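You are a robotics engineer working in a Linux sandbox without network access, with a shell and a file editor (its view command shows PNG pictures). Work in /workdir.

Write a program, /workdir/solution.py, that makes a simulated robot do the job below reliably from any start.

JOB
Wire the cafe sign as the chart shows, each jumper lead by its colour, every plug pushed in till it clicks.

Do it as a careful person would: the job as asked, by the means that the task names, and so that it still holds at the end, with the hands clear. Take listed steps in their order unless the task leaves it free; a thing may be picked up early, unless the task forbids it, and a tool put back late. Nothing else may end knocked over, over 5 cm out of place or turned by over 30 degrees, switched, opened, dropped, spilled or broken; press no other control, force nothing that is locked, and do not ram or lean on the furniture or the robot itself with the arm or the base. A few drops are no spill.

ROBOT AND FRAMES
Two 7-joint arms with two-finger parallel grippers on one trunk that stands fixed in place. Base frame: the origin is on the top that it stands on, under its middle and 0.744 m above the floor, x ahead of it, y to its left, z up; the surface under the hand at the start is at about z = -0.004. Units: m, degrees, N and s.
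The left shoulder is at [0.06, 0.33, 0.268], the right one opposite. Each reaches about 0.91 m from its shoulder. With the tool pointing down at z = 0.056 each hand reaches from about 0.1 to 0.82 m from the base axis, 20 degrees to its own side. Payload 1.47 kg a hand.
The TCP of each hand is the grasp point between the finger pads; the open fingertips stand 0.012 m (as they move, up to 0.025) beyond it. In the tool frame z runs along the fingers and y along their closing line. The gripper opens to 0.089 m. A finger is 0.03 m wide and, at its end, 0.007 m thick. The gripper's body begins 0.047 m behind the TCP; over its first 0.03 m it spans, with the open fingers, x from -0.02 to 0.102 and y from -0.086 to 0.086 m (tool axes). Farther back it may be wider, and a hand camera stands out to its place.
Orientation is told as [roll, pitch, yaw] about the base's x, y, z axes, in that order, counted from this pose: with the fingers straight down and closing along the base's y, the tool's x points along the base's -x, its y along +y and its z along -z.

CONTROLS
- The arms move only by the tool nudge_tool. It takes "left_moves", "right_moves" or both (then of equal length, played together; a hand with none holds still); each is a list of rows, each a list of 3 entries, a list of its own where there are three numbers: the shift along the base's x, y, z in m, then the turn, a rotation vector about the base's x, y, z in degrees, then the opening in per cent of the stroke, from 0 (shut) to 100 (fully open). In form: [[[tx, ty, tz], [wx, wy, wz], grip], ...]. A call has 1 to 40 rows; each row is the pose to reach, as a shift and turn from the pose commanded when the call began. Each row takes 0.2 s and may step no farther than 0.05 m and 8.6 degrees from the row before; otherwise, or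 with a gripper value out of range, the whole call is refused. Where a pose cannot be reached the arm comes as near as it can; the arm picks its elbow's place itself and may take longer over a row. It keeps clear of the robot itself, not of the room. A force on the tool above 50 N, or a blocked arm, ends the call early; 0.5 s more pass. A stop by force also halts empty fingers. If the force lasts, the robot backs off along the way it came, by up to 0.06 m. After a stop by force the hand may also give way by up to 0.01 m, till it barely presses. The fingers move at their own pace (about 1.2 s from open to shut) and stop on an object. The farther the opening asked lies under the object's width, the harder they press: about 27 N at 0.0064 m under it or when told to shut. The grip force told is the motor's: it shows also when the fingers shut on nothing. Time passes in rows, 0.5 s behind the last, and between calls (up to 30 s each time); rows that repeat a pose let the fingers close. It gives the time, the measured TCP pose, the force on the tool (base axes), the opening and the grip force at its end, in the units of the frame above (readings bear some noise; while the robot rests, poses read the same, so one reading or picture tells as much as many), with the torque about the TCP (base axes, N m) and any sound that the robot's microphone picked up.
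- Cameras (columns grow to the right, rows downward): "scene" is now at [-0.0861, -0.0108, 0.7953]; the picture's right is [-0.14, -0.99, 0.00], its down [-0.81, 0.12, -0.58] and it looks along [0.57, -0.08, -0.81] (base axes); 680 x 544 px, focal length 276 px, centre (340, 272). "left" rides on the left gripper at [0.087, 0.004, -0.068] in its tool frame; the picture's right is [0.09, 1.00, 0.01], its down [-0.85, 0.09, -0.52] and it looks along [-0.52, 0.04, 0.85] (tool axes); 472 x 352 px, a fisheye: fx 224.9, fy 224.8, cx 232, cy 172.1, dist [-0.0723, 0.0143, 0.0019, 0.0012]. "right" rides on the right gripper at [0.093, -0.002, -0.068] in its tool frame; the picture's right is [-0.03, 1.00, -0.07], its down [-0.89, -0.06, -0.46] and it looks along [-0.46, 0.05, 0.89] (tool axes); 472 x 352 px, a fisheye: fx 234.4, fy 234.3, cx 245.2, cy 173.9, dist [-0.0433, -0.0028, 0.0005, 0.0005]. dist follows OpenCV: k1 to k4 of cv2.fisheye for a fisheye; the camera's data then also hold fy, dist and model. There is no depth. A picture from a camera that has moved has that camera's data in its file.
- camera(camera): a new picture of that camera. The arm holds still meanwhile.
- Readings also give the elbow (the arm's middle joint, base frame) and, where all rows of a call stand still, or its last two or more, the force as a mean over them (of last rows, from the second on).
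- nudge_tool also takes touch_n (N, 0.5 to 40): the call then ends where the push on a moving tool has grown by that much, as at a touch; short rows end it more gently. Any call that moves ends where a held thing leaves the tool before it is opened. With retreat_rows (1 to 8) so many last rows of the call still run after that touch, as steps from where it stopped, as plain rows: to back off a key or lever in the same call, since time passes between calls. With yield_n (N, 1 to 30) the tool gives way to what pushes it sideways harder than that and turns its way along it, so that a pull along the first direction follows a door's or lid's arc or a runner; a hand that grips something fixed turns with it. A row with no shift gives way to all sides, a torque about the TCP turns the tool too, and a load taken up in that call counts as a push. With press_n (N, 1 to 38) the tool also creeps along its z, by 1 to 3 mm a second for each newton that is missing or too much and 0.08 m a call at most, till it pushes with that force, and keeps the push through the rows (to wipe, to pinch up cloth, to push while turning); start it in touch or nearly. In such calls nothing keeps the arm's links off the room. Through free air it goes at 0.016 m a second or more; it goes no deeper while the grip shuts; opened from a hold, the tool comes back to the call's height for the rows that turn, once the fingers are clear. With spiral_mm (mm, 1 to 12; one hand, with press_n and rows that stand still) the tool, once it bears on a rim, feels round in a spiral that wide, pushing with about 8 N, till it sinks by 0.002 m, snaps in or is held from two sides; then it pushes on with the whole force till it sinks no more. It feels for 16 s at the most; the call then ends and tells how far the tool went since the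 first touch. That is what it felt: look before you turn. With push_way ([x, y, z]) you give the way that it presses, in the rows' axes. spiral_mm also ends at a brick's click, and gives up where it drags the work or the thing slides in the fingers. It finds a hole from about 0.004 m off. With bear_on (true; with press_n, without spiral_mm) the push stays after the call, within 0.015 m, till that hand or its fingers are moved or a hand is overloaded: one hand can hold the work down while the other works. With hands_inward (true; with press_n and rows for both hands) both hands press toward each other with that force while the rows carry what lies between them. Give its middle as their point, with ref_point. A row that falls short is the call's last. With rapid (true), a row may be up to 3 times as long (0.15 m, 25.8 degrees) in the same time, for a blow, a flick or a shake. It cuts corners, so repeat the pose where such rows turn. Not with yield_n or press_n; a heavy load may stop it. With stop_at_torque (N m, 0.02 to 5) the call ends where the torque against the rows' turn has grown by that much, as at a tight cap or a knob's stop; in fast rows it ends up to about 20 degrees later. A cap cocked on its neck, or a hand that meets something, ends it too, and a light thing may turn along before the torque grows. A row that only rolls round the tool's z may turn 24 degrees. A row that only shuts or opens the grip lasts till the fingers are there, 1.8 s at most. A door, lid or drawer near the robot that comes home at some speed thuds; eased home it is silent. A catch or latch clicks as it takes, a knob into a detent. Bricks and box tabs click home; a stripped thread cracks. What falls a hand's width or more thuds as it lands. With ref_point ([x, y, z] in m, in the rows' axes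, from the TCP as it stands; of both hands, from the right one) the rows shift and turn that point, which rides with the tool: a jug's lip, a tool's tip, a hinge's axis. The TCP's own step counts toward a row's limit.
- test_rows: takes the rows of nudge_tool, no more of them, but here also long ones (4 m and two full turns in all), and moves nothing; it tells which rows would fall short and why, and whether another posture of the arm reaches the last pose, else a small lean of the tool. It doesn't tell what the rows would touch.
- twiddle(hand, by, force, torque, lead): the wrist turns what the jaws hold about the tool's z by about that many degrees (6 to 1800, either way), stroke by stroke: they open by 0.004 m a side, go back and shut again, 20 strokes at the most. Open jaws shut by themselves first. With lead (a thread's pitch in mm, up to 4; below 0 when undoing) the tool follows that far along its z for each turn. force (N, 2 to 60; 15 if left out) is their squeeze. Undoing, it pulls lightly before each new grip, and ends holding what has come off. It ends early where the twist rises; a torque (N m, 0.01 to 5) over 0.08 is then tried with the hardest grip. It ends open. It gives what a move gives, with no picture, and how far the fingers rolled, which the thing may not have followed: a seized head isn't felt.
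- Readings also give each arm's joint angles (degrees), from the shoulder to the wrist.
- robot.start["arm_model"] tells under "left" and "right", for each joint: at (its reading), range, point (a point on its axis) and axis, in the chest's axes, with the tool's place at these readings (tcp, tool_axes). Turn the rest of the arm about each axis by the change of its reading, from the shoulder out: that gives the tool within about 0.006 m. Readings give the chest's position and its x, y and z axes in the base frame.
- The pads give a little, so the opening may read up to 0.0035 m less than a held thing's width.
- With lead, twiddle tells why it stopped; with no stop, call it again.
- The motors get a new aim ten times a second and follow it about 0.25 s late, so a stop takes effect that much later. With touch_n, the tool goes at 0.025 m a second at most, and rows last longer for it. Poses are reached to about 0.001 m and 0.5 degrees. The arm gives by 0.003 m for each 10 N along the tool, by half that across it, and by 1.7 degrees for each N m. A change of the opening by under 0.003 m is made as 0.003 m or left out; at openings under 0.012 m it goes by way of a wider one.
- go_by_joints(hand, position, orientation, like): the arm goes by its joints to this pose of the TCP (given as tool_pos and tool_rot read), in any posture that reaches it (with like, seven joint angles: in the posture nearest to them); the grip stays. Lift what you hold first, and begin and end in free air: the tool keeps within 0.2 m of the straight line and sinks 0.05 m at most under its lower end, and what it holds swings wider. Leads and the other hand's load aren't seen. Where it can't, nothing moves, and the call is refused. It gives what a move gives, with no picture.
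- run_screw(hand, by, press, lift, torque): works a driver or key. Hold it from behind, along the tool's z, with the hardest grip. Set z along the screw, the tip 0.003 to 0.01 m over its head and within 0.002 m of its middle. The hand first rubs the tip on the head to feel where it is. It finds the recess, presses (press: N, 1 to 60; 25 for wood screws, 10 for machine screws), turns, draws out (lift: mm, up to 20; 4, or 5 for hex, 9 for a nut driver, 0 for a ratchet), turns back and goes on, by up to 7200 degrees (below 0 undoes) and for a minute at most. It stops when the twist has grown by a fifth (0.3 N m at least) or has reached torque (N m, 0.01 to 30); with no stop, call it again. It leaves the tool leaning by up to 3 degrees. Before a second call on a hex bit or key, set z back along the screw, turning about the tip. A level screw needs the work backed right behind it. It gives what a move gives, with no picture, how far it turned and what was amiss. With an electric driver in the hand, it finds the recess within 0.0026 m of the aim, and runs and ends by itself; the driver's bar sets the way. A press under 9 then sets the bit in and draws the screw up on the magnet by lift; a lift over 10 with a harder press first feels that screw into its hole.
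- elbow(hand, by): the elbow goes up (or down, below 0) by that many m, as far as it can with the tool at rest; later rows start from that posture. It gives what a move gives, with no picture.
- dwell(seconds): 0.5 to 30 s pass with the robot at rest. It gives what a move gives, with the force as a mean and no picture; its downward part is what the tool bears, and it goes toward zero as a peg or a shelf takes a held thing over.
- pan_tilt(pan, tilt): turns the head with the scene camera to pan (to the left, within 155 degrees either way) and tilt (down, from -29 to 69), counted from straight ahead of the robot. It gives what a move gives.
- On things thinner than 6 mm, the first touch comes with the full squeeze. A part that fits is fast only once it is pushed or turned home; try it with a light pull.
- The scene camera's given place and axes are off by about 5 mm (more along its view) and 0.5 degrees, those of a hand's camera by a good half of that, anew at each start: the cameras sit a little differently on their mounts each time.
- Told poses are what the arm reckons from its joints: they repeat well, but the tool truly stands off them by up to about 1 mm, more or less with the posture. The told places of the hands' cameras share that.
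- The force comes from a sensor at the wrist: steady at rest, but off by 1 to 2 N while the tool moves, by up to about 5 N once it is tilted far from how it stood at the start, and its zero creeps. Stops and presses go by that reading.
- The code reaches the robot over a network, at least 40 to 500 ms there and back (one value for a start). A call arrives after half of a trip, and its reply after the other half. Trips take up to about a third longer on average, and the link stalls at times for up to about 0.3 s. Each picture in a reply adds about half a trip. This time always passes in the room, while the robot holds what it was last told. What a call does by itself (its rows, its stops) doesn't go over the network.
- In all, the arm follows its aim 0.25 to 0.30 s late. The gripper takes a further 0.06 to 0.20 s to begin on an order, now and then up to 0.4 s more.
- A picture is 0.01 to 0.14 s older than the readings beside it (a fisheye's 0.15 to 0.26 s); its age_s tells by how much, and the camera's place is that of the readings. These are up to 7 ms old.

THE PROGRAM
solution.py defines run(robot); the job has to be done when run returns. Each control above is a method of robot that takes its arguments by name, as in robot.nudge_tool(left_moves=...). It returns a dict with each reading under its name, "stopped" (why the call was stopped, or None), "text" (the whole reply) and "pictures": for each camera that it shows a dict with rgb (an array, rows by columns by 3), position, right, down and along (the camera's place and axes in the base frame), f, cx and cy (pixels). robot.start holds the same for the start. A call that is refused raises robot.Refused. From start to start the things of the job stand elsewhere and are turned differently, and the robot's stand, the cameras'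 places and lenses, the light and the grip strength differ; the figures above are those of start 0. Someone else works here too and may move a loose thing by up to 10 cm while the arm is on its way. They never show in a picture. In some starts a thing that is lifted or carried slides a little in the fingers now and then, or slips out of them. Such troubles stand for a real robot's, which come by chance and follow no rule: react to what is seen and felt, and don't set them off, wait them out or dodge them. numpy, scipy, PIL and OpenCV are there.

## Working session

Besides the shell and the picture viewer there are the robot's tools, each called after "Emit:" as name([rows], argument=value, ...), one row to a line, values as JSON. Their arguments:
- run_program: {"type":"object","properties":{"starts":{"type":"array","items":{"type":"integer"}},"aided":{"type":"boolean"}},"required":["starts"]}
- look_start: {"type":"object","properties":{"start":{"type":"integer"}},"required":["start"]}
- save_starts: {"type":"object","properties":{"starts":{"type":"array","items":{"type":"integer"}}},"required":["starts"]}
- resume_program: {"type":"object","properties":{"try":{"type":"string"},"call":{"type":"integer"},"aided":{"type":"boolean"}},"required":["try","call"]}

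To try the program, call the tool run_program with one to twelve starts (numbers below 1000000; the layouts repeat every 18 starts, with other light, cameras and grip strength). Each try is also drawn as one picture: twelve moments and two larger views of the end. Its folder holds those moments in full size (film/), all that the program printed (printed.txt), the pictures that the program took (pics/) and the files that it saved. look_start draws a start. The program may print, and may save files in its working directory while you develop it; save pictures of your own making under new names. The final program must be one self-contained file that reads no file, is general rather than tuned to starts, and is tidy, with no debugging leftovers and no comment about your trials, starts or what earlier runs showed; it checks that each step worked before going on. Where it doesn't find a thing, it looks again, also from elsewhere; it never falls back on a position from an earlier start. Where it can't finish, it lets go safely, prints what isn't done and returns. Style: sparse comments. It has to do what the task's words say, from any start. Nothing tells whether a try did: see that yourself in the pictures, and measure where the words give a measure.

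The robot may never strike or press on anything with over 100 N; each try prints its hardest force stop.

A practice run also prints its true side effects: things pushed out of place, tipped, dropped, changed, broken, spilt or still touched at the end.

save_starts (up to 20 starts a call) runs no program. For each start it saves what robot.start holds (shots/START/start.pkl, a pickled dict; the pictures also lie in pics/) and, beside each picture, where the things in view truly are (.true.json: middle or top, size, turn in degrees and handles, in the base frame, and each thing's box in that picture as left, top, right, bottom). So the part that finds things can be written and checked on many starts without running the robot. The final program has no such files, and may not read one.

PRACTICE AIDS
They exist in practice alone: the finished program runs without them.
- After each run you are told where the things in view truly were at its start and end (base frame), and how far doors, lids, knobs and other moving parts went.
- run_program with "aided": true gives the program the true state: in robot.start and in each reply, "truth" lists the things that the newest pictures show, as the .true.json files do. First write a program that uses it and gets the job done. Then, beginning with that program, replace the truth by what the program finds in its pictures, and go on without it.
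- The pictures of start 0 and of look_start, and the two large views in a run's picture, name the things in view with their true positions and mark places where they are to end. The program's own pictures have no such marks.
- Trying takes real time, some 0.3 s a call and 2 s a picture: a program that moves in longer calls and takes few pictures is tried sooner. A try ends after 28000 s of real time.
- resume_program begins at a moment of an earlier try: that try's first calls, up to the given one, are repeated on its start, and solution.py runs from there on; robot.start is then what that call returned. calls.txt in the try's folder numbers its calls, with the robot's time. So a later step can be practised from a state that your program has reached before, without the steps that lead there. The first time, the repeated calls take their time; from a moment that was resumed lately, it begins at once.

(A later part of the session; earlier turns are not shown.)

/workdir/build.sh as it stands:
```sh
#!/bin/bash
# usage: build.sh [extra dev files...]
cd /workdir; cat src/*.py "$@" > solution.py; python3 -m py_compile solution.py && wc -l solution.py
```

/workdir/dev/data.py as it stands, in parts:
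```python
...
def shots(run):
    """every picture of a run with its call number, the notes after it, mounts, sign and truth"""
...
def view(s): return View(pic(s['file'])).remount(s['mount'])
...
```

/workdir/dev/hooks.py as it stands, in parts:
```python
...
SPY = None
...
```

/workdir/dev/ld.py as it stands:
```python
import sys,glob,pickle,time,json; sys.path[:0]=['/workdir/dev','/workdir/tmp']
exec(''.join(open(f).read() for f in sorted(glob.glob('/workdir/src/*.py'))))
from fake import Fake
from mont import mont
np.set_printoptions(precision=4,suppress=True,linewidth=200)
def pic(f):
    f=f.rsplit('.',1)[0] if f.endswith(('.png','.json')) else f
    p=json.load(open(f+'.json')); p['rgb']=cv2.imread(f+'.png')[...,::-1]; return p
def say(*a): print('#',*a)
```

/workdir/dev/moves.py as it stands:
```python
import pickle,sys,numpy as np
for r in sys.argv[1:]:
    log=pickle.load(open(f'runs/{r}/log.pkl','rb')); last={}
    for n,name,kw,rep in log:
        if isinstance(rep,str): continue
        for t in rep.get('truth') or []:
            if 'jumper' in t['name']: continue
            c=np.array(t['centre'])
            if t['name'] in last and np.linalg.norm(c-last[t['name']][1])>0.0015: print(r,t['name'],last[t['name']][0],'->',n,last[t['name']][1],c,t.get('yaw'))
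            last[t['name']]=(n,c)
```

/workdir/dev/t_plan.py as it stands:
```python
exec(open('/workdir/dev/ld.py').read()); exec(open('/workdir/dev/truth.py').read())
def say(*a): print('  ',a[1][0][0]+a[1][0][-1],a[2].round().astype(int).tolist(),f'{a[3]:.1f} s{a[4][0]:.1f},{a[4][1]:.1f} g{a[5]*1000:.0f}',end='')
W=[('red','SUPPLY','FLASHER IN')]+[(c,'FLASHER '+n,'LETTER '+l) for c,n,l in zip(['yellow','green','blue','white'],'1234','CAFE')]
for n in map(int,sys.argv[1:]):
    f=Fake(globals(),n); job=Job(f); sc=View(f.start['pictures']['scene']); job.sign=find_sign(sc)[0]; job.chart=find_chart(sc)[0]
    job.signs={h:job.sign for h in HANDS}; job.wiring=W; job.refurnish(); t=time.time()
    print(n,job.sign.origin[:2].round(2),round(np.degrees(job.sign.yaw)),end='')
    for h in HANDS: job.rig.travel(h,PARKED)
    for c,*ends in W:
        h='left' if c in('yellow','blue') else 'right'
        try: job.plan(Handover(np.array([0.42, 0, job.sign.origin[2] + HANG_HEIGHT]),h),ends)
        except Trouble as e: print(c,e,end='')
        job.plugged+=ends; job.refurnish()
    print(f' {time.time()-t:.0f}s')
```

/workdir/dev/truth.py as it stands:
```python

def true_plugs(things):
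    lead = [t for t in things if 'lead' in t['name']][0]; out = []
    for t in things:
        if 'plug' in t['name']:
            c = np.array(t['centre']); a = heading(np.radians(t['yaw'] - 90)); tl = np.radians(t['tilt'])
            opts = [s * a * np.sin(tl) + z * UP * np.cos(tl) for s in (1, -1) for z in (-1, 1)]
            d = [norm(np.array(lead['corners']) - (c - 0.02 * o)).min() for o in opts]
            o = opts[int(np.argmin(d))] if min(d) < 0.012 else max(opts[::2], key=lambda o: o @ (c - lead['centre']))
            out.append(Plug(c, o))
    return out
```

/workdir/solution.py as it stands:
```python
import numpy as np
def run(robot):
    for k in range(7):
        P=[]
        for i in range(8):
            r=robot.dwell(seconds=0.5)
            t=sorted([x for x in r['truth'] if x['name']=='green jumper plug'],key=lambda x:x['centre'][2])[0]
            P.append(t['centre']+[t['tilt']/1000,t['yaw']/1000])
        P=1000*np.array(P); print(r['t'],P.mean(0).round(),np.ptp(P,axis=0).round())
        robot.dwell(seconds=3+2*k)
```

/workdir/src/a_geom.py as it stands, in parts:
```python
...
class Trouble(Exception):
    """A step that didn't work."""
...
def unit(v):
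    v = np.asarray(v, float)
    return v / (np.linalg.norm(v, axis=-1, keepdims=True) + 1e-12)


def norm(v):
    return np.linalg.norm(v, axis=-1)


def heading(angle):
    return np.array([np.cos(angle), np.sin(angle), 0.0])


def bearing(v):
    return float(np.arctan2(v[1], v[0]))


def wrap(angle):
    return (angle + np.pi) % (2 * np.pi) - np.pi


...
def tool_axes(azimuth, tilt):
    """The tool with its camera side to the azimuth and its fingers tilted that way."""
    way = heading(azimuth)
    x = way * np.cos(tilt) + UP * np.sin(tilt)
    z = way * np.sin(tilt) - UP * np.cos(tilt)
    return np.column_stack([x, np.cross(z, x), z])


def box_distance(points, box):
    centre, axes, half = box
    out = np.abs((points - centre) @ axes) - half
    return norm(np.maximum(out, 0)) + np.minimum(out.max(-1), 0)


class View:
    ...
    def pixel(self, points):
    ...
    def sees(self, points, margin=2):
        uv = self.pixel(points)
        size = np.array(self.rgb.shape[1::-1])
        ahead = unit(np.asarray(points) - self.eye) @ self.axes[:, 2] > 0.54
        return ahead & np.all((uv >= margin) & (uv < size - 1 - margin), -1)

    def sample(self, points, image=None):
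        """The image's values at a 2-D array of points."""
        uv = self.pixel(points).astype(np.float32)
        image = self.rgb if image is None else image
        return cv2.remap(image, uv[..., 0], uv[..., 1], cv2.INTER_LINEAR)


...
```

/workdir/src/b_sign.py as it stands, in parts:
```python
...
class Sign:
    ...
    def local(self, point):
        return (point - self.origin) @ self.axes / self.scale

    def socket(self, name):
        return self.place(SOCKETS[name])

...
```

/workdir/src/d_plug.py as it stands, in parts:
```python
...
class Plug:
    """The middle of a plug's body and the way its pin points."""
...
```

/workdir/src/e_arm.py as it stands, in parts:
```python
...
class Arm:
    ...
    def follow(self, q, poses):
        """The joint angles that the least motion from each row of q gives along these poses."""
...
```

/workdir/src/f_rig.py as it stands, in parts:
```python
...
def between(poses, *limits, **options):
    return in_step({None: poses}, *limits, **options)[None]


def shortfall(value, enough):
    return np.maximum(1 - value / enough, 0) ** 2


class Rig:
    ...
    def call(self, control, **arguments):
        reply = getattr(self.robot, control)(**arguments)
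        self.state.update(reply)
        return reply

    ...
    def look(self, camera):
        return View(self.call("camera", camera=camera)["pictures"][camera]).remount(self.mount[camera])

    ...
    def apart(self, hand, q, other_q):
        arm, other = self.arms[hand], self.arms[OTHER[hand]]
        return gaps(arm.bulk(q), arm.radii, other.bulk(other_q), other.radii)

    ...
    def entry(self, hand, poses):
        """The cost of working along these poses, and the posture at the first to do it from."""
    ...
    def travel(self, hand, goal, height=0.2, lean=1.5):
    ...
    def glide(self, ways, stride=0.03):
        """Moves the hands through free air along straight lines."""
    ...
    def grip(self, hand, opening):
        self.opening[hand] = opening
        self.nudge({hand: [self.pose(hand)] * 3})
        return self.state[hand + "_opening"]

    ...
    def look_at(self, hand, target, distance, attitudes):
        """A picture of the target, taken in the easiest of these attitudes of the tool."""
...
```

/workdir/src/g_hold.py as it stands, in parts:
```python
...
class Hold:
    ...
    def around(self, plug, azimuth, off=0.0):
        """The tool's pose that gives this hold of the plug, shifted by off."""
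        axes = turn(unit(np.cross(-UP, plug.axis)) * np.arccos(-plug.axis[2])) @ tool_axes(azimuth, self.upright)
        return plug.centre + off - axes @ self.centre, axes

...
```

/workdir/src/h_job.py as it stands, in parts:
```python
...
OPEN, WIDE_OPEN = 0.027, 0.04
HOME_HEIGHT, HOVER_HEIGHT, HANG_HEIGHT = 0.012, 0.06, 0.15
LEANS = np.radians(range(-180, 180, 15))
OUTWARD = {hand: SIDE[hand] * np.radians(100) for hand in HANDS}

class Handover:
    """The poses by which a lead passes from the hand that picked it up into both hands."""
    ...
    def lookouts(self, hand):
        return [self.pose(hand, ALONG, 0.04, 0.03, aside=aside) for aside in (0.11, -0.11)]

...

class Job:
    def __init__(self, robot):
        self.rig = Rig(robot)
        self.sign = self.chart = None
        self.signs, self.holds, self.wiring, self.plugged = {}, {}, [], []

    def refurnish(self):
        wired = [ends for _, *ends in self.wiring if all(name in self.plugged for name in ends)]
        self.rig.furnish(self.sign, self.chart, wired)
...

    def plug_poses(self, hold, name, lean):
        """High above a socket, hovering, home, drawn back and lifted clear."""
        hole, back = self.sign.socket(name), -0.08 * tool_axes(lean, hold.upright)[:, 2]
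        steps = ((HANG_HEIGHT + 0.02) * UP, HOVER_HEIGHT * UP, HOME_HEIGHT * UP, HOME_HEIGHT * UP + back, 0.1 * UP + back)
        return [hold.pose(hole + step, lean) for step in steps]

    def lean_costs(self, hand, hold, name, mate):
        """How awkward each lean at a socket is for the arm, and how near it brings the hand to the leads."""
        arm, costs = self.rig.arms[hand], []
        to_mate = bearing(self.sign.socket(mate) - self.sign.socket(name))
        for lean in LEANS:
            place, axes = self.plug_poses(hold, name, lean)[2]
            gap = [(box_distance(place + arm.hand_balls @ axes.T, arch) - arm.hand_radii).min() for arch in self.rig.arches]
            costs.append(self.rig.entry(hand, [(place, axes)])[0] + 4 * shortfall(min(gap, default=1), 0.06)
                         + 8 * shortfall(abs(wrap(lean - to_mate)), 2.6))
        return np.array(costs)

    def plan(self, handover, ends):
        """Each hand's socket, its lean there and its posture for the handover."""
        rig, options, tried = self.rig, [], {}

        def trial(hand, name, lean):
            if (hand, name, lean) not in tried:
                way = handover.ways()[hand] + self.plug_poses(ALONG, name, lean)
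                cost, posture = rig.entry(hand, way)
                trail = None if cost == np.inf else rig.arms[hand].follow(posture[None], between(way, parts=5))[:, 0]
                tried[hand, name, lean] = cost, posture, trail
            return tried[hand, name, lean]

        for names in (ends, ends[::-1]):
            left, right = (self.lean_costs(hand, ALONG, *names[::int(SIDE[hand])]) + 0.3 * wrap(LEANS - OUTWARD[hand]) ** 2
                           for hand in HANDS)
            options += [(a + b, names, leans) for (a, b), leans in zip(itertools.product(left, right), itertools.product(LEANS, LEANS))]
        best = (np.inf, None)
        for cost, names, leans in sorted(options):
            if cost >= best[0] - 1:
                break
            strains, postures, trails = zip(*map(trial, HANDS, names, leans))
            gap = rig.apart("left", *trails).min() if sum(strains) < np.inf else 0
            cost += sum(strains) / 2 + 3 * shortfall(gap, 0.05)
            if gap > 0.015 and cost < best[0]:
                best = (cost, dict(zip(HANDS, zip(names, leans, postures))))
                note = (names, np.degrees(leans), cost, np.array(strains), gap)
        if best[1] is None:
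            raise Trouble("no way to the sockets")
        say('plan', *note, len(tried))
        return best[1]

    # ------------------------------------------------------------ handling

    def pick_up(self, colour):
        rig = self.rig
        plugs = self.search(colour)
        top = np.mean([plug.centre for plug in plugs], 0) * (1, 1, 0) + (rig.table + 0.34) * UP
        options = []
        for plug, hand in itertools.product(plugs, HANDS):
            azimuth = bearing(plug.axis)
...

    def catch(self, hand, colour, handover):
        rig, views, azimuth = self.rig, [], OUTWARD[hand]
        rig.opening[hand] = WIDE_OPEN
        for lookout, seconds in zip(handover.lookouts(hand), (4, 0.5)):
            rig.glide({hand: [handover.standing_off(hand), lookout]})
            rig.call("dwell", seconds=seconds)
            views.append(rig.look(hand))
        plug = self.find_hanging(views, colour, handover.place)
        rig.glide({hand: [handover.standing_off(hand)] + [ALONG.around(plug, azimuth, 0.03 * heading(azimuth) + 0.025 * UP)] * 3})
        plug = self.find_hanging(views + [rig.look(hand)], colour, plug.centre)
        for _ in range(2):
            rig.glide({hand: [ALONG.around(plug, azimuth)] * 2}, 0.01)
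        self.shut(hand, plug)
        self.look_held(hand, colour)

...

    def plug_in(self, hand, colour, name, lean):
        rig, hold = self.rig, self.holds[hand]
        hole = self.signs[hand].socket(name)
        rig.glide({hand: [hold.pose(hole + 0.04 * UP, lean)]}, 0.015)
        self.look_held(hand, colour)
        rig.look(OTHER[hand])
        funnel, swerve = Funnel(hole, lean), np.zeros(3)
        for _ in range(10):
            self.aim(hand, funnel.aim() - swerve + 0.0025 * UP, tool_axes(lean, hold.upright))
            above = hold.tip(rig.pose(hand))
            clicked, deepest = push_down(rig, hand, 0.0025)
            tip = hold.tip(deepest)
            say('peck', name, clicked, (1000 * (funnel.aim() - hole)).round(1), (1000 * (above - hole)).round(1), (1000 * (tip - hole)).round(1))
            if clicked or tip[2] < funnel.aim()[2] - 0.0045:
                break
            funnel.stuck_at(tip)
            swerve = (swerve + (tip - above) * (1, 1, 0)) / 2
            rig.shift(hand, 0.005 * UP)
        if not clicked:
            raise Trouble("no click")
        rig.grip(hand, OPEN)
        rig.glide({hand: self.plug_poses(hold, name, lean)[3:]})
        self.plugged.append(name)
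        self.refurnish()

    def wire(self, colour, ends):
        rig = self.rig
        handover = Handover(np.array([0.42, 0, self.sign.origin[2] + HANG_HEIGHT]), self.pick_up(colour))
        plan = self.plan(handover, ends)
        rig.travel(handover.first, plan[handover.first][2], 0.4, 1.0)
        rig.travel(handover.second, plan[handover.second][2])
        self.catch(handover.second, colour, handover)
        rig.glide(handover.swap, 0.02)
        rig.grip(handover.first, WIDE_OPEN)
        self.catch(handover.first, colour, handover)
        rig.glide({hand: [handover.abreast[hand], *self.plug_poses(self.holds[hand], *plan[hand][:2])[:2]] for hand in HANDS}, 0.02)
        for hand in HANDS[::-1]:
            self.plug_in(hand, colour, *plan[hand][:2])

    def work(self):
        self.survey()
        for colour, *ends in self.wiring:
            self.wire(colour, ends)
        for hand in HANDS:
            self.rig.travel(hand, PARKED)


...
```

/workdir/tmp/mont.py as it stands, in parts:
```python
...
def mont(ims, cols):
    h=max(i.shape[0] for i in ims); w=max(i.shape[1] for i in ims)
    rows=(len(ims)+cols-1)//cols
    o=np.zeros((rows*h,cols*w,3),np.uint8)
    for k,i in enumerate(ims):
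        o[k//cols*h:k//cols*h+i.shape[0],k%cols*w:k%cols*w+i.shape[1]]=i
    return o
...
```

```bash
cd /workdir && python3 - <<'E'
p='src/h_job.py'; s=open(p).read()
a=s.index('OUTWARD = '); b=s.index('class Job')
s=s[:a]+'''

class Course:
    """One hand's poses with a lead.

    The giver picks the lead up by one plug, and the other hand catches the plug that hangs below.
    They swap heights, the giver lets go and catches its own plug likewise, and both plug in."""

    def __init__(self, place, sign, name, mate, lean, giver):
        self.place, self.name, self.hole, self.lean, self.giver = place, name, sign.socket(name), lean, giver
        away = unit(self.hole - sign.socket(mate))
        if giver:
            self.ready = self.pose(ACROSS, 0.06, 0.205, -0.75)
            self.swap = [self.pose(ACROSS, 0.06, 0.11, -0.75, 0.05 * away), self.pose(ACROSS, 0.03, 0.015, -0.8)]
        else:
            self.ready = self.pose(ALONG, 0.1, 0.06)
            self.swap = [self.pose(ALONG, 0.03, 0.09, -0.4, 0.04 * away), self.pose(ALONG, 0.06, 0.197, 0)]
        self.stand_off = self.pose(ALONG, 0.07, 0.045)
        self.lookouts = [self.pose(ALONG, 0.04, 0.04, shift=aside * heading(lean + np.pi / 2)) for aside in (0.1, -0.1)]
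        self.abreast = self.pose(ALONG, 0.02, 0.02, shift=0.055 * away)
        self.posture = None

    def pose(self, hold, out, up, tilt=None, shift=0.0):
        return hold.pose(self.place + out * heading(self.lean) + up * UP + shift, self.lean, tilt)

    def inward(self, hold):
        out = 0.02 * heading(self.lean)
        return [hold.pose(self.hole + out + height * UP, self.lean) for height in (HANG_HEIGHT + 0.01, HOVER_HEIGHT)]

    def outward(self, hold):
        back = self.hole - 0.08 * tool_axes(self.lean, hold.upright)[:, 2]
        return [hold.pose(back + height * UP, self.lean) for height in (HOME_HEIGHT, 0.1)]

    def way(self):
        """All the poses, in step with those of the other hand's course."""
        catch = [self.stand_off, self.lookouts[0], self.stand_off, self.lookouts[1], self.stand_off, self.pose(ALONG, 0, 0)]
        if self.giver:
            passing = [self.ready] * len(catch) + self.swap + catch
        else:
            passing = catch + self.swap + self.swap[-1:] * len(catch)
        home = ALONG.pose(self.hole + HOME_HEIGHT * UP, self.lean)
        return [self.ready, *passing, self.abreast, *self.inward(ALONG), home, *self.outward(ALONG)]


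'''+s[b:]
a=s.index('    def plug_poses'); b=s.index('    # ------------------------------------------------------------ handling')
s=s[:a]+'''    def lean_costs(self, hand, hold, name, mate):
        """How awkward each lean at a socket is for the arm, and how near it brings the hand to the leads."""
        arm, hole, costs = self.rig.arms[hand], self.sign.socket(name), []
        for lean in LEANS:
            place, axes = hold.pose(hole + HOME_HEIGHT * UP, lean)
            gap = [(box_distance(place + arm.hand_balls @ axes.T, arch) - arm.hand_radii).min() for arch in self.rig.arches]
            costs.append(self.rig.entry(hand, [(place, axes)])[0] + 4 * shortfall(min(gap, default=1), 0.06)
                         + 8 * shortfall(abs(wrap(lean - bearing(self.sign.socket(mate) - hole))), 2.4))
        return np.array(costs)

    def plan(self, giver, ends):
        """The easiest pair of courses for a lead."""
        rig, options, tried = self.rig, [], {}

        def trial(*key):
            if key not in tried:
                hand, place, (name, mate), lean = key
                course = Course(np.array(place), self.sign, name, mate, lean, hand == giver)
                cost, course.posture = rig.entry(hand, course.way())
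                trail = None if cost == np.inf else rig.arms[hand].follow(course.posture[None], between(course.way(), parts=4))
                tried[key] = cost, course, trail
            return tried[key]

        for names in ((ends, ends[::-1]), (ends[::-1], ends)):
            costs = [zip(self.lean_costs(hand, ALONG, *own), LEANS) for hand, own in zip(HANDS, names)]
            options += [(a + b, names, (left, right)) for (a, left), (b, right) in itertools.product(*costs)]
        middle = (self.sign.socket(ends[0]) + self.sign.socket(ends[1])) / 2
        best = (np.inf, None)
        for cost, names, leans in sorted(options):
            if cost >= best[0] - 1:
                break
            for x in (0.44, 0.49):
                place = (x, 0.4 * middle[1], middle[2] + HANG_HEIGHT)
                strains, courses, trails = zip(*map(trial, HANDS, (place, place), names, leans))
                gap = rig.apart("left", trails[0][:, 0], trails[1][:, 0]).min() if sum(strains) < np.inf else 0
                total = cost + sum(strains) / 2 + 3 * shortfall(gap, 0.05)
                if gap > 0.015 and total < best[0]:
                    best = (total, dict(zip(HANDS, courses)))
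                    note = (names[0], np.degrees(leans), total, np.array(strains), gap, x)
        if best[1] is None:
            raise Trouble("no way to the sockets")
        say('plan', *note, len(tried))
        return best[1]

'''+s[b:]
a=s.index('    def catch'); b=s.index('        plug = self.find_hanging(views + ')
s=s[:a]+'''    def catch(self, hand, colour, course):
        rig, views, azimuth = self.rig, [], course.lean
        rig.opening[hand] = WIDE_OPEN
        for lookout, seconds in zip(course.lookouts, (4, 0.5)):
            rig.glide({hand: [course.stand_off, lookout]})
            rig.call("dwell", seconds=seconds)
            views.append(rig.look(hand))
        plug = self.find_hanging(views, colour, course.place)
        rig.glide({hand: [course.stand_off] + [ALONG.around(plug, azimuth, 0.03 * heading(azimuth) + 0.025 * UP)] * 3})
'''+s[b:]
s=s.replace('''    def plug_in(self, hand, colour, name, lean):
        rig, hold = self.rig, self.holds[hand]''','''    def plug_in(self, hand, colour, course):
        rig, hold, name, lean = self.rig, self.holds[hand], course.name, course.lean''')
s=s.replace("self.plug_poses(hold, name, lean)[3:]","course.outward(hold)")
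a=s.index('    def wire'); b=s.index('    def work')
s=s[:a]+'''    def wire(self, colour, ends):
        rig = self.rig
        giver = self.pick_up(colour)
        taker, courses = OTHER[giver], self.plan(giver, tuple(ends))
        rig.travel(giver, courses[giver].posture, 0.4, 1.0)
        rig.travel(taker, courses[taker].posture)
        self.catch(taker, colour, courses[taker])
        rig.glide({hand: course.swap for hand, course in courses.items()}, 0.02)
        rig.grip(giver, WIDE_OPEN)
        self.catch(giver, colour, courses[giver])
        rig.glide({hand: [course.abreast, *course.inward(self.holds[hand])] for hand, course in courses.items()}, 0.02)
        for hand in HANDS[::-1]:
            self.plug_in(hand, colour, courses[hand])

'''+s[b:]
open(p,'w').write(s)
p='dev/t_plan.py'; s=open(p).read()
s=s.replace("job.plan(Handover(np.array([0.42, 0, job.sign.origin[2] + HANG_HEIGHT]),h),ends)","job.plan(h,tuple(ends))").replace("g{a[5]*1000:.0f}'","g{a[5]*1000:.0f} {a[6]*100:.0f}'.replace(', ',',')").replace("print(c,e,end='')","print('  NONE',end='')").replace("print('  ',a[1]","print(' |',a[1]")
open(p,'w').write(s)
E
export OMP_NUM_THREADS=1; (python3 dev/t_plan.py 0 1 2 3 4 5 6 7 8 > tmp/o1 2>&1 & python3 dev/t_plan.py 9 10 11 12 13 14 15 16 17 > tmp/o2 2>&1; wait); cat tmp/o1 tmp/o2 | sed 's/, /,/g; s/\b0\././g'
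```

```text
0 [ .52 -.05] 0 | FN [90,-90] 1.0 s0.6,.4 g73 44 | F1 [90,-180] 1.6 s0.3,.3 g44 44 | F2 [75,165] 3.2 s0.6,.7 g33 44 | F3 [75,150] 2.8 s0.5,.5 g34 49 | F4 [60,150] 3.6 s1.2,.3 g33 44 8s
1 [ .48 -.03] 6 | FN [90,-75] 1.1 s0.5,.2 g73 44 | F1 [60,-150] 2.3 s0.9,.7 g84 44 | F2 [75,165] 3.1 s0.5,1.2 g38 44 | F3 [75,150] 2.6 s0.3,.3 g31 44 | F4 [75,150] 3.7 s0.5,.3 g22 44 11s
2 [.46 .05] 0 | FN [75,-60] .7 s0.4,.3 g64 44 | F1 [75,-135] 1.7 s0.3,.4 g84 44 | F2 [75,150] 4.1 s0.5,1.0 g22 44 | F3 [60,150] 2.9 s0.4,1.1 g44 44 | F4 [45,150] 4.0 s1.0,1.8 g49 44 9s
3 [ .5  -.01] -2 | FN [105,-75] 1.0 s0.9,.2 g71 44 | F1 [105,-150] 2.4 s0.8,1.0 g61 44 | F2 [75,165] 3.0 s0.5,.7 g37 44 | F3 [60,150] 2.5 s0.8,.4 g44 44 | F4 [60,150] 3.4 s0.8,.5 g33 44 8s
4 [ .47 -.02] -10 | FN [75,-75] .9 s0.5,.4 g67 44 | F1 [75,-180] 1.9 s0.3,1.0 g61 44 | F2 [60,150] 3.5 s0.9,.9 g30 44 | F3 [60,150] 2.9 s0.6,1.1 g44 44 | F4 [60,150] 4.3 s0.7,1.6 g33 44 10s
5 [ .45 -.06] -2 | FN [90,-75] 1.1 s1.2,.3 g72 49 | F1 [75,150] 2.5 s0.3,.6 g33 44 | F2 [75,150] 3.5 s0.8,1.1 g33 49 | F3 [60,135] 3.1 s0.5,.4 g26 44  NONE 23s
6 [.44 .11] 2 | FN [60,-60] .8 s0.6,.4 g58 44 | F1 [75,-135] 1.7 s0.3,.6 g85 44 | F2 [60,150] 2.9 s0.4,.3 g33 44 | F3 [60,150] 2.6 s0.3,1.0 g44 44 | F4 [45,165] 3.3 s0.6,1.0 g57 44 8s
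7 [ .46 -.02] -7 | FN [75,-75] .8 s0.6,.2 g69 44 | F1 [75,-135] 2.2 s0.3,1.0 g84 44 | F2 [75,150] 4.1 s0.6,.8 g18 44 | F3 [60,150] 2.4 s0.5,.4 g44 44 | F4 [45,150] 3.2 s1.4,.4 g48 44 10s
8 [.46 .1 ] 9 | FN [60,-75] .9 s0.6,.5 g68 44 | F1 [60,-135] 1.8 s0.4,.4 g86 44 | F2 [75,165] 3.0 s0.4,.9 g37 44 | F3 [75,150] 2.8 s0.2,.8 g33 44 | F4 [60,165] 2.8 s0.4,.7 g55 44 8s
9 [.45 .1 ] 9 | FN [75,-75] .8 s0.5,.3 g73 44 | F1 [90,-120] 1.9 s0.2,.7 g84 44 | F2 [60,150] 3.2 s0.5,.3 g33 44 | F3 [75,150] 2.8 s0.2,.9 g33 44 | F4 [60,150] 4.9 s0.4,3.2 g35 44 9s
10 [ .49 -.02] -2 | FN [105,-75] 1.0 s0.8,.2 g71 44 | F1 [90,-180] 1.9 s0.4,.6 g44 44 | F2 [75,165] 2.8 s0.4,.6 g41 44 | F3 [60,150] 2.5 s0.7,.4 g44 44 | F4 [60,150] 3.3 s0.7,.4 g33 44 7s
11 [ .45 -.01] 7 | FN [75,-60] 1.0 s0.8,.4 g67 44 | F1 [75,-135] 1.7 s0.3,.5 g85 44 | F2 [75,150] 4.0 s1.4,.3 g24 49 | F3 [75,150] 2.6 s0.3,.4 g31 44 | F4 [60,150] 2.8 s0.5,.4 g34 44 10s
12 [ .46 -.07] 6 | FN [90,-75] .8 s0.5,.2 g73 44 | F1 [90,-150] 2.1 s0.3,1.1 g75 44 | F2 [75,165] 2.8 s0.5,.6 g42 44 | F3 [75,150] 2.6 s0.4,.5 g34 49 | F4 [75,150] 3.7 s0.5,.3 g22 44 9s
13 [.46 .03] -4 | FN [105,-75] 1.1 s1.2,.2 g70 44 | F1 [60,-165] 2.1 s0.6,1.1 g83 44 | F2 [75,165] 3.5 s0.4,1.3 g37 44 | F3 [60,150] 2.3 s0.4,.5 g44 44 | F4 [45,150] 3.4 s1.2,.9 g49 44 9s
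14 [.47 .01] 6 | FN [75,-75] .8 s0.5,.2 g73 44 | F1 [90,-165] 1.5 s0.3,.3 g61 44 | F2 [75,165] 2.8 s0.5,.3 g35 44 | F3 [60,150] 2.3 s0.4,.4 g44 44 | F4 [60,150] 3.1 s0.7,.8 g37 49 7s
15 [ .5  -.03] -4 | FN [90,-75] .8 s0.5,.2 g71 44 | F1 [90,-180] 1.6 s0.3,.3 g44 44 | F2 [75,165] 3.0 s0.5,.5 g38 44 | F3 [60,150] 2.8 s1.0,.3 g44 44 | F4 [60,150] 3.6 s1.1,.4 g33 44 8s
16 [ .45 -.12] -15 | FN [90,-75] .9 s0.7,.2 g65 44 | F1 [60,135] 4.2 s1.0,.7 g28 44  NONE | F3 [60,150] 2.8 s0.8,.2 g44 44 | F4 [60,150] 4.3 s0.8,.2 g24 44 24s
17 [ .49 -.01] -4 | FN [105,-75] 1.0 s1.0,.2 g70 44 | F1 [75,-180] 1.6 s0.3,.3 g61 44 | F2 [75,165] 2.9 s0.5,.4 g36 44 | F3 [60,150] 2.5 s0.6,.4 g44 44 | F4 [60,150] 3.4 s0.6,.6 g33 44 9s
```

```bash
cd /workdir && cat > dev/aid.py <<'E'

def _loose(job, colour):
    return [p for p in true_plugs(SPY.truth[colour]) if all(norm(p.centre - job.sign.socket(n) - 0.011 * UP) > 0.006 for n in job.plugged)]
def _search(job, colour):
    SPY.colour = colour
    ps = _loose(job, colour); m = np.mean([p.centre for p in ps], 0)
    hand = 'left' if job.sign.local(m)[1] > 0 else 'right'
    job.rig.look_at(hand, np.array([0.44, SIDE[hand] * 0.36, 0]), 0.33, [(a, 15) for a in (-90, 90)])
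    say('overview', colour)
    return _loose(job, colour)
def _again(job, hand, colour, plug):
    job.rig.look(hand); say('hover', colour)
    p = min(_loose(job, colour), key=lambda p: norm(p.centre - plug.centre))
    if norm(p.centre - plug.centre) > 0.002: say('MOVED', p.centre - plug.centre)
    return p
def _hang(job, views, colour, place):
    t = min([t for t in SPY.truth[colour] if 'plug' in t['name']], key=lambda t: norm(t['centre'] - place))
    say('hang', colour, len(views), place, (1000 * (t['centre'] - place)).round(), t['tilt'], t['yaw'])
    return Plug(t['centre'], -UP)
def _held(job, hand, colour):
    job.rig.look(hand); place, axes = job.rig.pose(hand); hold = job.holds[hand]
    t = min([t for t in SPY.truth[colour] if 'plug' in t['name']], key=lambda t: norm(t['centre'] - place))
    say('held', colour, (1000 * ((t['centre'] - place) @ axes - hold.centre)).round(1), t['tilt'], job.rig.state[hand + '_opening'], hold.centre, hold.slant)
Job.search, Job.look_again, Job.look_held, Job.find_hanging = _search, _again, _held, _hang
E
./build.sh dev/truth.py dev/aid.py dev/hooks.py
```

```text
1097 solution.py
```

Emit:
run_program(starts=[0,6,13], aided=true)

```text
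start 0: the program ran to its end; ended at 291 s after 207 calls; force stops 0; side effects: jumper red a is still touched; jumper red b is still touched; picture: runs/017_start0/film.png
truly, at the start (base frame, m): red jumper lead middle [0.431, -0.412, 0.003]; red jumper plug middle [0.553, -0.383, 0.007], turned 114.0 degrees; red jumper plug middle [0.343, -0.374, 0.007], turned 13.0 degrees; yellow jumper lead middle [0.513, 0.329, 0.003]; yellow jumper plug middle [0.635, 0.301, 0.007], turned 74.0 degrees; yellow jumper plug middle [0.4, 0.375, 0.007], turned 62.0 degrees; green jumper lead middle [0.442, -0.482, 0.003]; green jumper plug middle [0.561, -0.504, 0.007], turned 71.0 degrees; green jumper plug middle [0.32, -0.467, 0.007], turned 74.0 degrees; blue jumper lead middle [0.481, 0.236, 0.003]; blue jumper plug middle [0.602, 0.267, 0.007], turned 104.0 degrees; blue jumper plug middle [0.36, 0.229, 0.007], turned 83.0 degrees; white jumper lead middle [0.42, -0.32, 0.003]; white jumper plug middle [0.547, -0.337, 0.007], turned 74.0 degrees; white jumper plug middle [0.299, -0.311, 0.007], turned 105.0 degrees; black parts tray middle [0.434, -0.399, 0.003], turned 87.0 degrees
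truly, at the end (base frame, m): red jumper lead middle [0.587, -0.148, 0.138]; red jumper plug middle [0.558, -0.19, 0.058], turned 30.0 degrees; red jumper plug middle [0.579, -0.086, 0.102], turned 0.0 degrees; yellow jumper lead middle [0.513, 0.329, 0.003]; yellow jumper plug middle [0.635, 0.301, 0.007], turned 74.0 degrees; yellow jumper plug middle [0.4, 0.375, 0.007], turned 62.0 degrees; green jumper lead middle [0.442, -0.482, 0.003]; green jumper plug middle [0.32, -0.467, 0.007], turned 74.0 degrees; blue jumper lead middle [0.481, 0.236, 0.003]; blue jumper plug middle [0.36, 0.229, 0.007], turned 83.0 degrees; white jumper lead middle [0.42, -0.32, 0.003]; white jumper plug middle [0.547, -0.337, 0.007], turned 74.0 degrees; white jumper plug middle [0.299, -0.311, 0.007], turned 105.0 degrees; cafe sign board middle [0.506, -0.046, 0.019], turned 91.0 degrees; black parts tray middle [0.434, -0.399, 0.003], turned 87.0 degrees; wiring chart middle [0.17, 0.002, 0.129], turned 91.0 degrees
in plug_in
    raise Trouble("no click")
<run_path>.Trouble: no click

start 6: the program ran to its end; ended at 339 s after 236 calls; force stops 0; side effects: jumper yellow a is still touched; jumper yellow is still touched; picture: runs/017_start6/film.png
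truly, at the start (base frame, m): red jumper lead middle [0.471, -0.278, 0.003]; red jumper plug middle [0.589, -0.236, 0.007], turned 111.0 degrees; red jumper plug middle [0.359, -0.269, 0.007], turned 57.0 degrees; yellow jumper lead middle [0.432, 0.533, 0.003]; yellow jumper plug middle [0.523, 0.484, 0.007], turned 22.0 degrees; yellow jumper plug middle [0.308, 0.526, 0.007], turned 95.0 degrees; green jumper lead middle [0.515, -0.298, 0.003]; green jumper plug middle [0.632, -0.297, 0.007], turned 75.0 degrees; green jumper plug middle [0.413, -0.365, 0.007], turned 151.0 degrees; blue jumper lead middle [0.385, 0.431, 0.004]; blue jumper plug middle [0.508, 0.431, 0.007], turned 115.0 degrees; blue jumper plug middle [0.296, 0.504, 0.007], turned 58.0 degrees; white jumper lead middle [0.516, -0.216, 0.003]; white jumper plug middle [0.636, -0.169, 0.007], turned 127.0 degrees; white jumper plug middle [0.392, -0.237, 0.007], turned 75.0 degrees; black parts tray middle [0.502, -0.272, 0.004], turned 96.0 degrees
truly, at the end (base frame, m): red jumper lead middle [0.51, 0.001, 0.118]; red jumper plug middle [0.492, -0.023, 0.058], turned -61.0 degrees; red jumper plug middle [0.514, 0.06, 0.057], turned 34.0 degrees; yellow jumper lead middle [0.473, 0.064, 0.097]; yellow jumper plug middle [0.515, 0.119, 0.057], turned 165.0 degrees; yellow jumper plug middle [0.413, -0.014, 0.058], turned 135.0 degrees; green jumper lead middle [0.515, -0.298, 0.003]; green jumper plug middle [0.632, -0.297, 0.007], turned 75.0 degrees; green jumper plug middle [0.413, -0.365, 0.007], turned 151.0 degrees; blue jumper lead middle [0.385, 0.431, 0.004]; blue jumper plug middle [0.508, 0.431, 0.007], turned 115.0 degrees; blue jumper plug middle [0.296, 0.504, 0.007],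 turned 59.0 degrees; white jumper lead middle [0.516, -0.216, 0.003]; white jumper plug middle [0.636, -0.169, 0.007], turned 127.0 degrees; white jumper plug middle [0.392, -0.237, 0.007], turned 75.0 degrees; cafe sign board middle [0.439, 0.119, 0.02], turned 91.0 degrees
in plug_in
    raise Trouble("no click")
<run_path>.Trouble: no click

start 13: the program ran to its end; ended at 461 s after 272 calls; force stops 0; side effects: jumper yellow a is still touched; picture: runs/017_start13/film.png
truly, at the start (base frame, m): red jumper lead middle [0.452, -0.31, 0.001]; red jumper plug middle [0.575, -0.326, 0.004], turned 93.0 degrees; red jumper plug middle [0.324, -0.3, 0.004], turned 86.0 degrees; yellow jumper lead middle [0.481, 0.349, 0.001]; yellow jumper plug middle [0.605, 0.373, 0.004], turned 112.0 degrees; yellow jumper plug middle [0.37, 0.379, 0.004], turned 58.0 degrees; green jumper lead middle [0.436, -0.413, 0.001]; green jumper plug middle [0.557, -0.389, 0.004], turned 127.0 degrees; green jumper plug middle [0.31, -0.409, 0.004], turned 72.0 degrees; blue jumper lead middle [0.483, 0.302, 0.001]; blue jumper plug middle [0.598, 0.259, 0.004], turned 72.0 degrees; blue jumper plug middle [0.354, 0.301, 0.004], turned 105.0 degrees; white jumper lead middle [0.423, -0.255, 0.001]; white jumper plug middle [0.535, -0.28, 0.004], turned 36.0 degrees; white jumper plug middle [0.298, -0.286, 0.004], turned 116.0 degrees; black parts tray middle [0.432, -0.331, 0.001], turned 85.0 degrees
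truly, at the end (base frame, m): red jumper lead middle [0.509, -0.079, 0.112]; red jumper plug middle [0.492, -0.11, 0.052], turned -23.0 degrees; red jumper plug middle [0.52, -0.034, 0.051], turned -30.0 degrees; yellow jumper lead middle [0.474, -0.046, 0.105]; yellow jumper plug middle [0.524, 0.011, 0.054], turned 150.0 degrees; yellow jumper plug middle [0.418, -0.096, 0.051], turned 120.0 degrees; green jumper lead middle [0.436, -0.413, 0.001]; green jumper plug middle [0.557, -0.389, 0.004], turned 127.0 degrees; green jumper plug middle [0.31, -0.409, 0.004], turned 72.0 degrees; blue jumper lead middle [0.483, 0.302, 0.001]; blue jumper plug middle [0.598, 0.259, 0.004], turned 72.0 degrees; blue jumper plug middle [0.354, 0.301, 0.004], turned 105.0 degrees; white jumper lead middle [0.423, -0.255, 0.001]; white jumper plug middle [0.535, -0.28, 0.004], turned 36.0 degrees; white jumper plug middle [0.298, -0.286, 0.004], turned 116.0 degrees; cafe sign board middle [0.455, 0.027, 0.016], turned 86.0 degrees
in plug_in
    raise Trouble("no click")
<run_path>.Trouble: no click
```

```bash
cd /workdir && cat > dev/brief.sh <<'E'
#!/bin/bash
grep "^# \(hang.* 3 \|held\|peck\|push\|MOVED\|pick\)" runs/$1/trace.txt | sed 's/# //; s/, /,/g; s/\b0\././g; s/\.0\([],]\)/\1/g' | awk '/^pick/{printf "\n%s:",$2} /^hang/{printf " HANG %s t%s y%s",$5,$6,$7} /^held/{printf " held %s t%s o%s",$3,$4,$5} /^push/{printf " {%s %s",$2,$6} /^peck/{printf " %s}",$NF} END{print ""}'
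E
chmod +x dev/brief.sh; for r in 0 6 13; do dev/brief.sh 017_start$r; done; python3 dev/moves.py 017_start0 017_start6 017_start13 | head
```

```text
red: HANG [1,1,] t15 y7.0 held [-.2,-.2,1.4] t4 o.0124 HANG [,,] t19 y38.0 held [,.2,] t17 o.0124 held [-.9,.6,-.1] t17 o.0124 {None [-1,-1.9,9.6] [.6,.3,-1.4]} {None [-1.7,-.9,9.8] [-,.1,-1.7]} {None [-1.3,-.6,12.7] [-.4,.9,-1.5]} {None [-2,-.7,12.6] [-.9,-.4,-1.5]} {None [-1.7,-1.8,17.5] [.3,-1,-1.5]} {None [-.3,-1.2,18.7] [3.3,-5.9,-4.3]} {None [-2.2,-1.4,13.9] [2.3,-2.6,-1.8]} {None [-2,-1.1,14.2] [-2.8,4.5,-1.4]} {None [-1.8,-1.8,13.8] [.1,-3.9,-1.8]} {None [-1.4,-1.9,44.8] [4,-6.9,-14.8]}

red: HANG [2,7,-] t3 y18.0 HANG [,,] t3 y18.0 held [,.3,] t1 o.018 HANG [,,] t16 y-41.0 held [1.3,.2,.3] t1 o.013 held [1.1,.7,.3] t1 o.013 {snap [-.6,1,8.1] [.9,.3,-5.8]} held [-.4,.1,.8] t0 o.0173 {snap [.4,-.7,9.2] [.3,,-8.4]}
yellow: HANG [1,1,] t4 y173.0 held [,-,] t4 o.018 HANG [-1,1,] t15 y125.0 held [.3,-.1,2.3] t12 o.018 held [-.8,.9,-.6] t4 o.0169 {snap [-.4,-.5,11] [-.3,-2.9,-9.6]} held [-.4,.1,1.5] t12 o.018 {None [-1,-2.5,43.2] [2.7,13.8,-15.2]}

red: HANG [,,] t6 y-19.0 held [-.7,.3,.5] t2 o.012 HANG [,,] t19 y-31.0 held [1.1,,3] t3 o.0172 held [1.5,,2.9] t4 o.0172 {snap [1.7,1.6,14.3] [-.4,-1.4,-5.8]} held [-.3,.5,.4] t2 o.012 {snap [2.5,-2.2,17.7] [.2,.8,-9.6]}
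yellow: HANG [1,-1,] t4 y131.0 held [.7,-.3,-.5] t2 o.012 HANG [-1,-1,-1] t15 y120.0 held [-1.1,.3,2.2] t10 o.0124 held [-,-,-.6] t2 o.012 {snap [-.2,.1,15.7] [-.3,-.6,-9.4]} held [-.6,.9,2.5] t10 o.012 {None [-1.4,1.1,11.4] [.1,-.1,-.7]} {None [-1.8,1.1,11.8] [.6,.9,-.7]} {None [-2.1,2,12.9] [-1,.5,-.9]} {None [-2,.8,12.8] [-1.5,-1.5,-.9]} {None [-.8,.5,12.5] [-.6,-1.2,-.9]} {None [1.3,-1,43.2] [2.5,4.9,-15]}
```

```bash
cd /workdir && grep -h "^# hang.* 2 \[" runs/017_*/trace.txt | sed 's/.*\] \[/[/' | tr '\n' ';'; cat > tmp/t.py <<'E'
exec(open('/workdir/dev/data.py').read())
S=shots('runs/017_start13'); i=[k for k,s in enumerate(S) if s['notes'] and s['notes'][0].startswith('hang yellow 2')]
fs=[S[k]['file'] for k in (i[0]-1,i[0],i[0]+1,i[1]-1,i[1],i[1]+1,i[1]+2,i[1]+3,i[1]+4)]
cv2.imwrite('tmp/a.png',mont([cv2.imread(f) for f in fs],3))
E
python3 tmp/t.py
```

```text
[4.0, 9.0, 3.0] 15 8.0;[18.0, 3.0, 12.0] 19 38.0;[15.0, 14.0, 5.0] 6 -19.0;[-4.0, -5.0, 12.0] 19 -31.0;[-14.0, 0.0, 7.0] 4 131.0;[7.0, 2.0, 13.0] 15 120.0;[2.0, 7.0, -0.0] 3 18.0;[3.0, -6.0, 5.0] 16 -41.0;[-1.0, -10.0, 6.0] 4 173.0;[5.0, -3.0, 9.0] 15 125.0;
```

View /workdir/tmp/a.png

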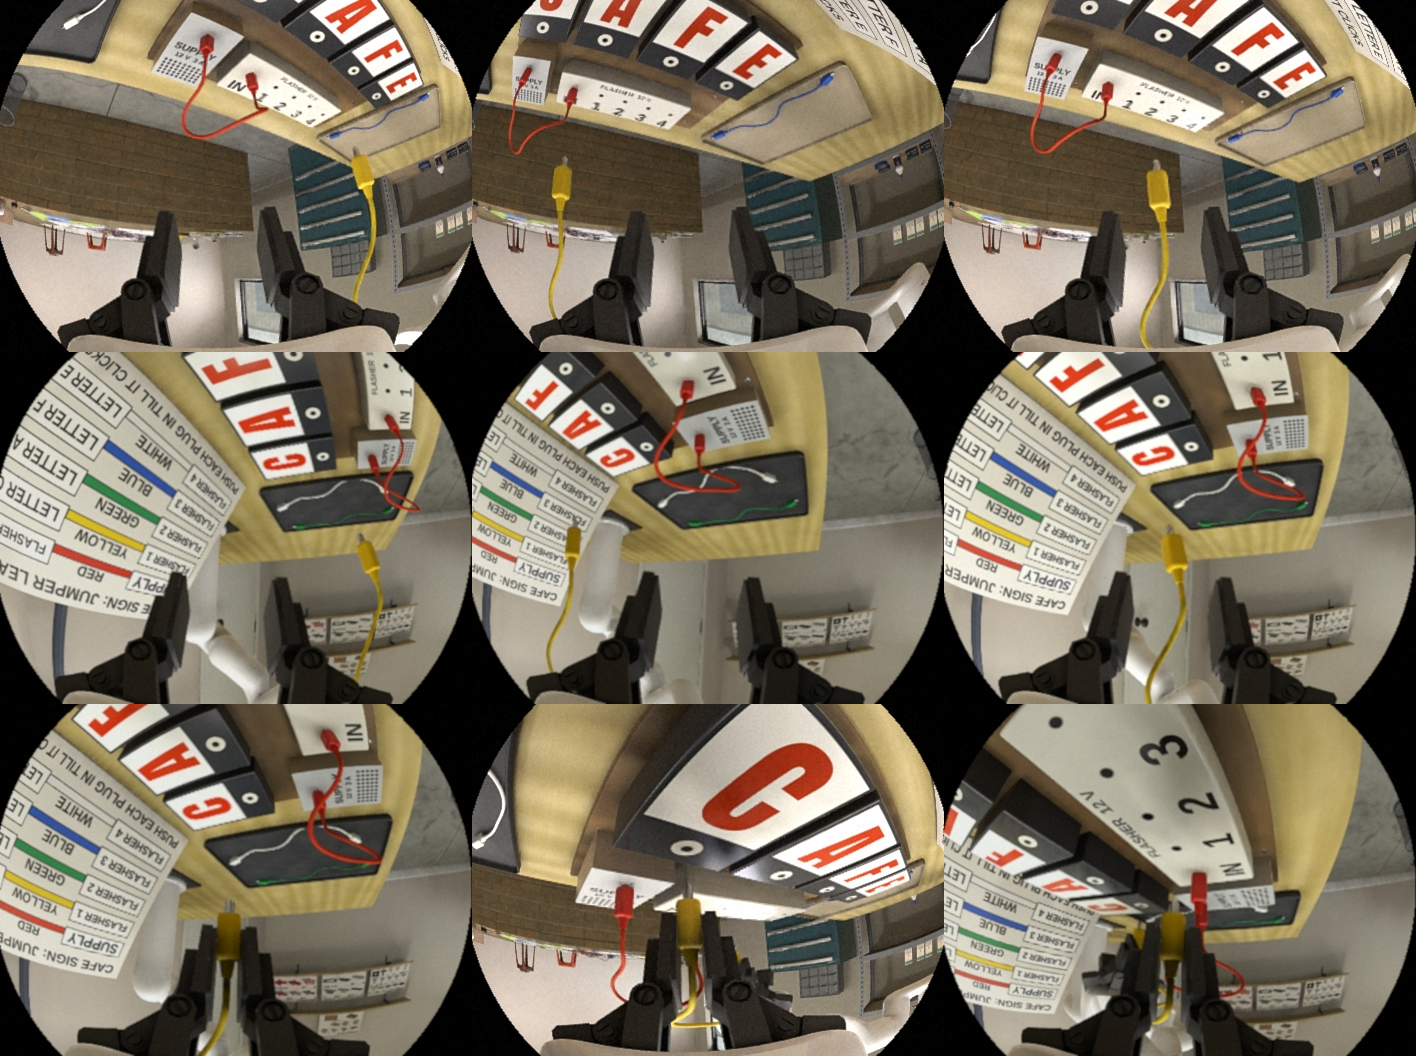

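```bash
cd /workdir && cat > tmp/t.py <<'E'
exec(open('/workdir/dev/data.py').read())
D={c:[] for c in COLOURS}
for run in glob.glob('runs/01[347]_*'):
  for s in shots(run):
    v=view(s)
    for c in COLOURS:
        for t in s['truth']:
            p=np.array(t['centre'])
            if t['name']==c+' jumper plug' and norm(p-v.eye)<0.33 and v.sees(p,20) and v.pixel(p)[1]<195:
                D[c].append(v.sample(p[None,None])[0,0])
for c in D:
    A=np.array(D[c]); ch=(A@np.array([[1,-.5,-.5],[0,.866,-.866]]).T)/(A.max(1,keepdims=True)+10); z=ch@[1,1j]
    m=np.angle(z.mean()); P=[1,5,25,50,75,95,99]
    print(c,len(A),np.median(A/A.max(1,keepdims=True),0).round(2),'hue',round(np.degrees(m)),np.percentile(np.degrees(wrap(np.angle(z)-m)),P).round(),'sat',np.percentile(abs(z),P).round(2),'max',np.percentile(A.max(1),P).round())
E
python3 tmp/t.py; grep -n "COLOURS" src/*.py
```

```text
red 198 [1.   0.32 0.27] hue 4 [-7. -6. -3. -0.  1.  4. 24.] sat [0.45 0.55 0.62 0.66 0.7  0.75 0.77] max [101. 114. 133. 158. 193. 228. 249.]
yellow 127 [1.   0.82 0.24] hue 47 [-8. -7. -3.  0.  3.  5. 11.] sat [0.48 0.52 0.61 0.65 0.71 0.79 0.81] max [107. 121. 161. 190. 227. 254. 255.]
green 110 [0.51 1.   0.62] hue 133 [-12.  -9.  -5.  -1.   3.  15.  18.] sat [0.31 0.33 0.39 0.42 0.44 0.49 0.51] max [ 55.  70. 104. 134. 157. 189. 207.]
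blue 90 [0.4  0.59 1.  ] hue -137 [-8. -6. -2.  0.  2.  5.  6.] sat [0.4  0.43 0.47 0.5  0.53 0.57 0.59] max [ 87.  96. 129. 163. 184. 214. 233.]
white 76 [1.   0.98 0.93] hue 31 [-142. -127.  -28.   -6.   22.   72.  151.] sat [0.   0.   0.02 0.06 0.09 0.14 0.19] max [105. 123. 196. 225. 249. 255. 255.]
src/a_geom.py:17:COLOURS = {"red": (0.85, 0.16, 0.13), "yellow": (0.95, 0.8, 0.1), "green": (0.15, 0.62, 0.27),
src/c_chart.py:76:        colours[row] = min(COLOURS, key=lambda name: norm(np.median(middle[i, j], 0) - COLOURS[name]))
src/c_chart.py:81:    if set(colours) != set(COLOURS):
```

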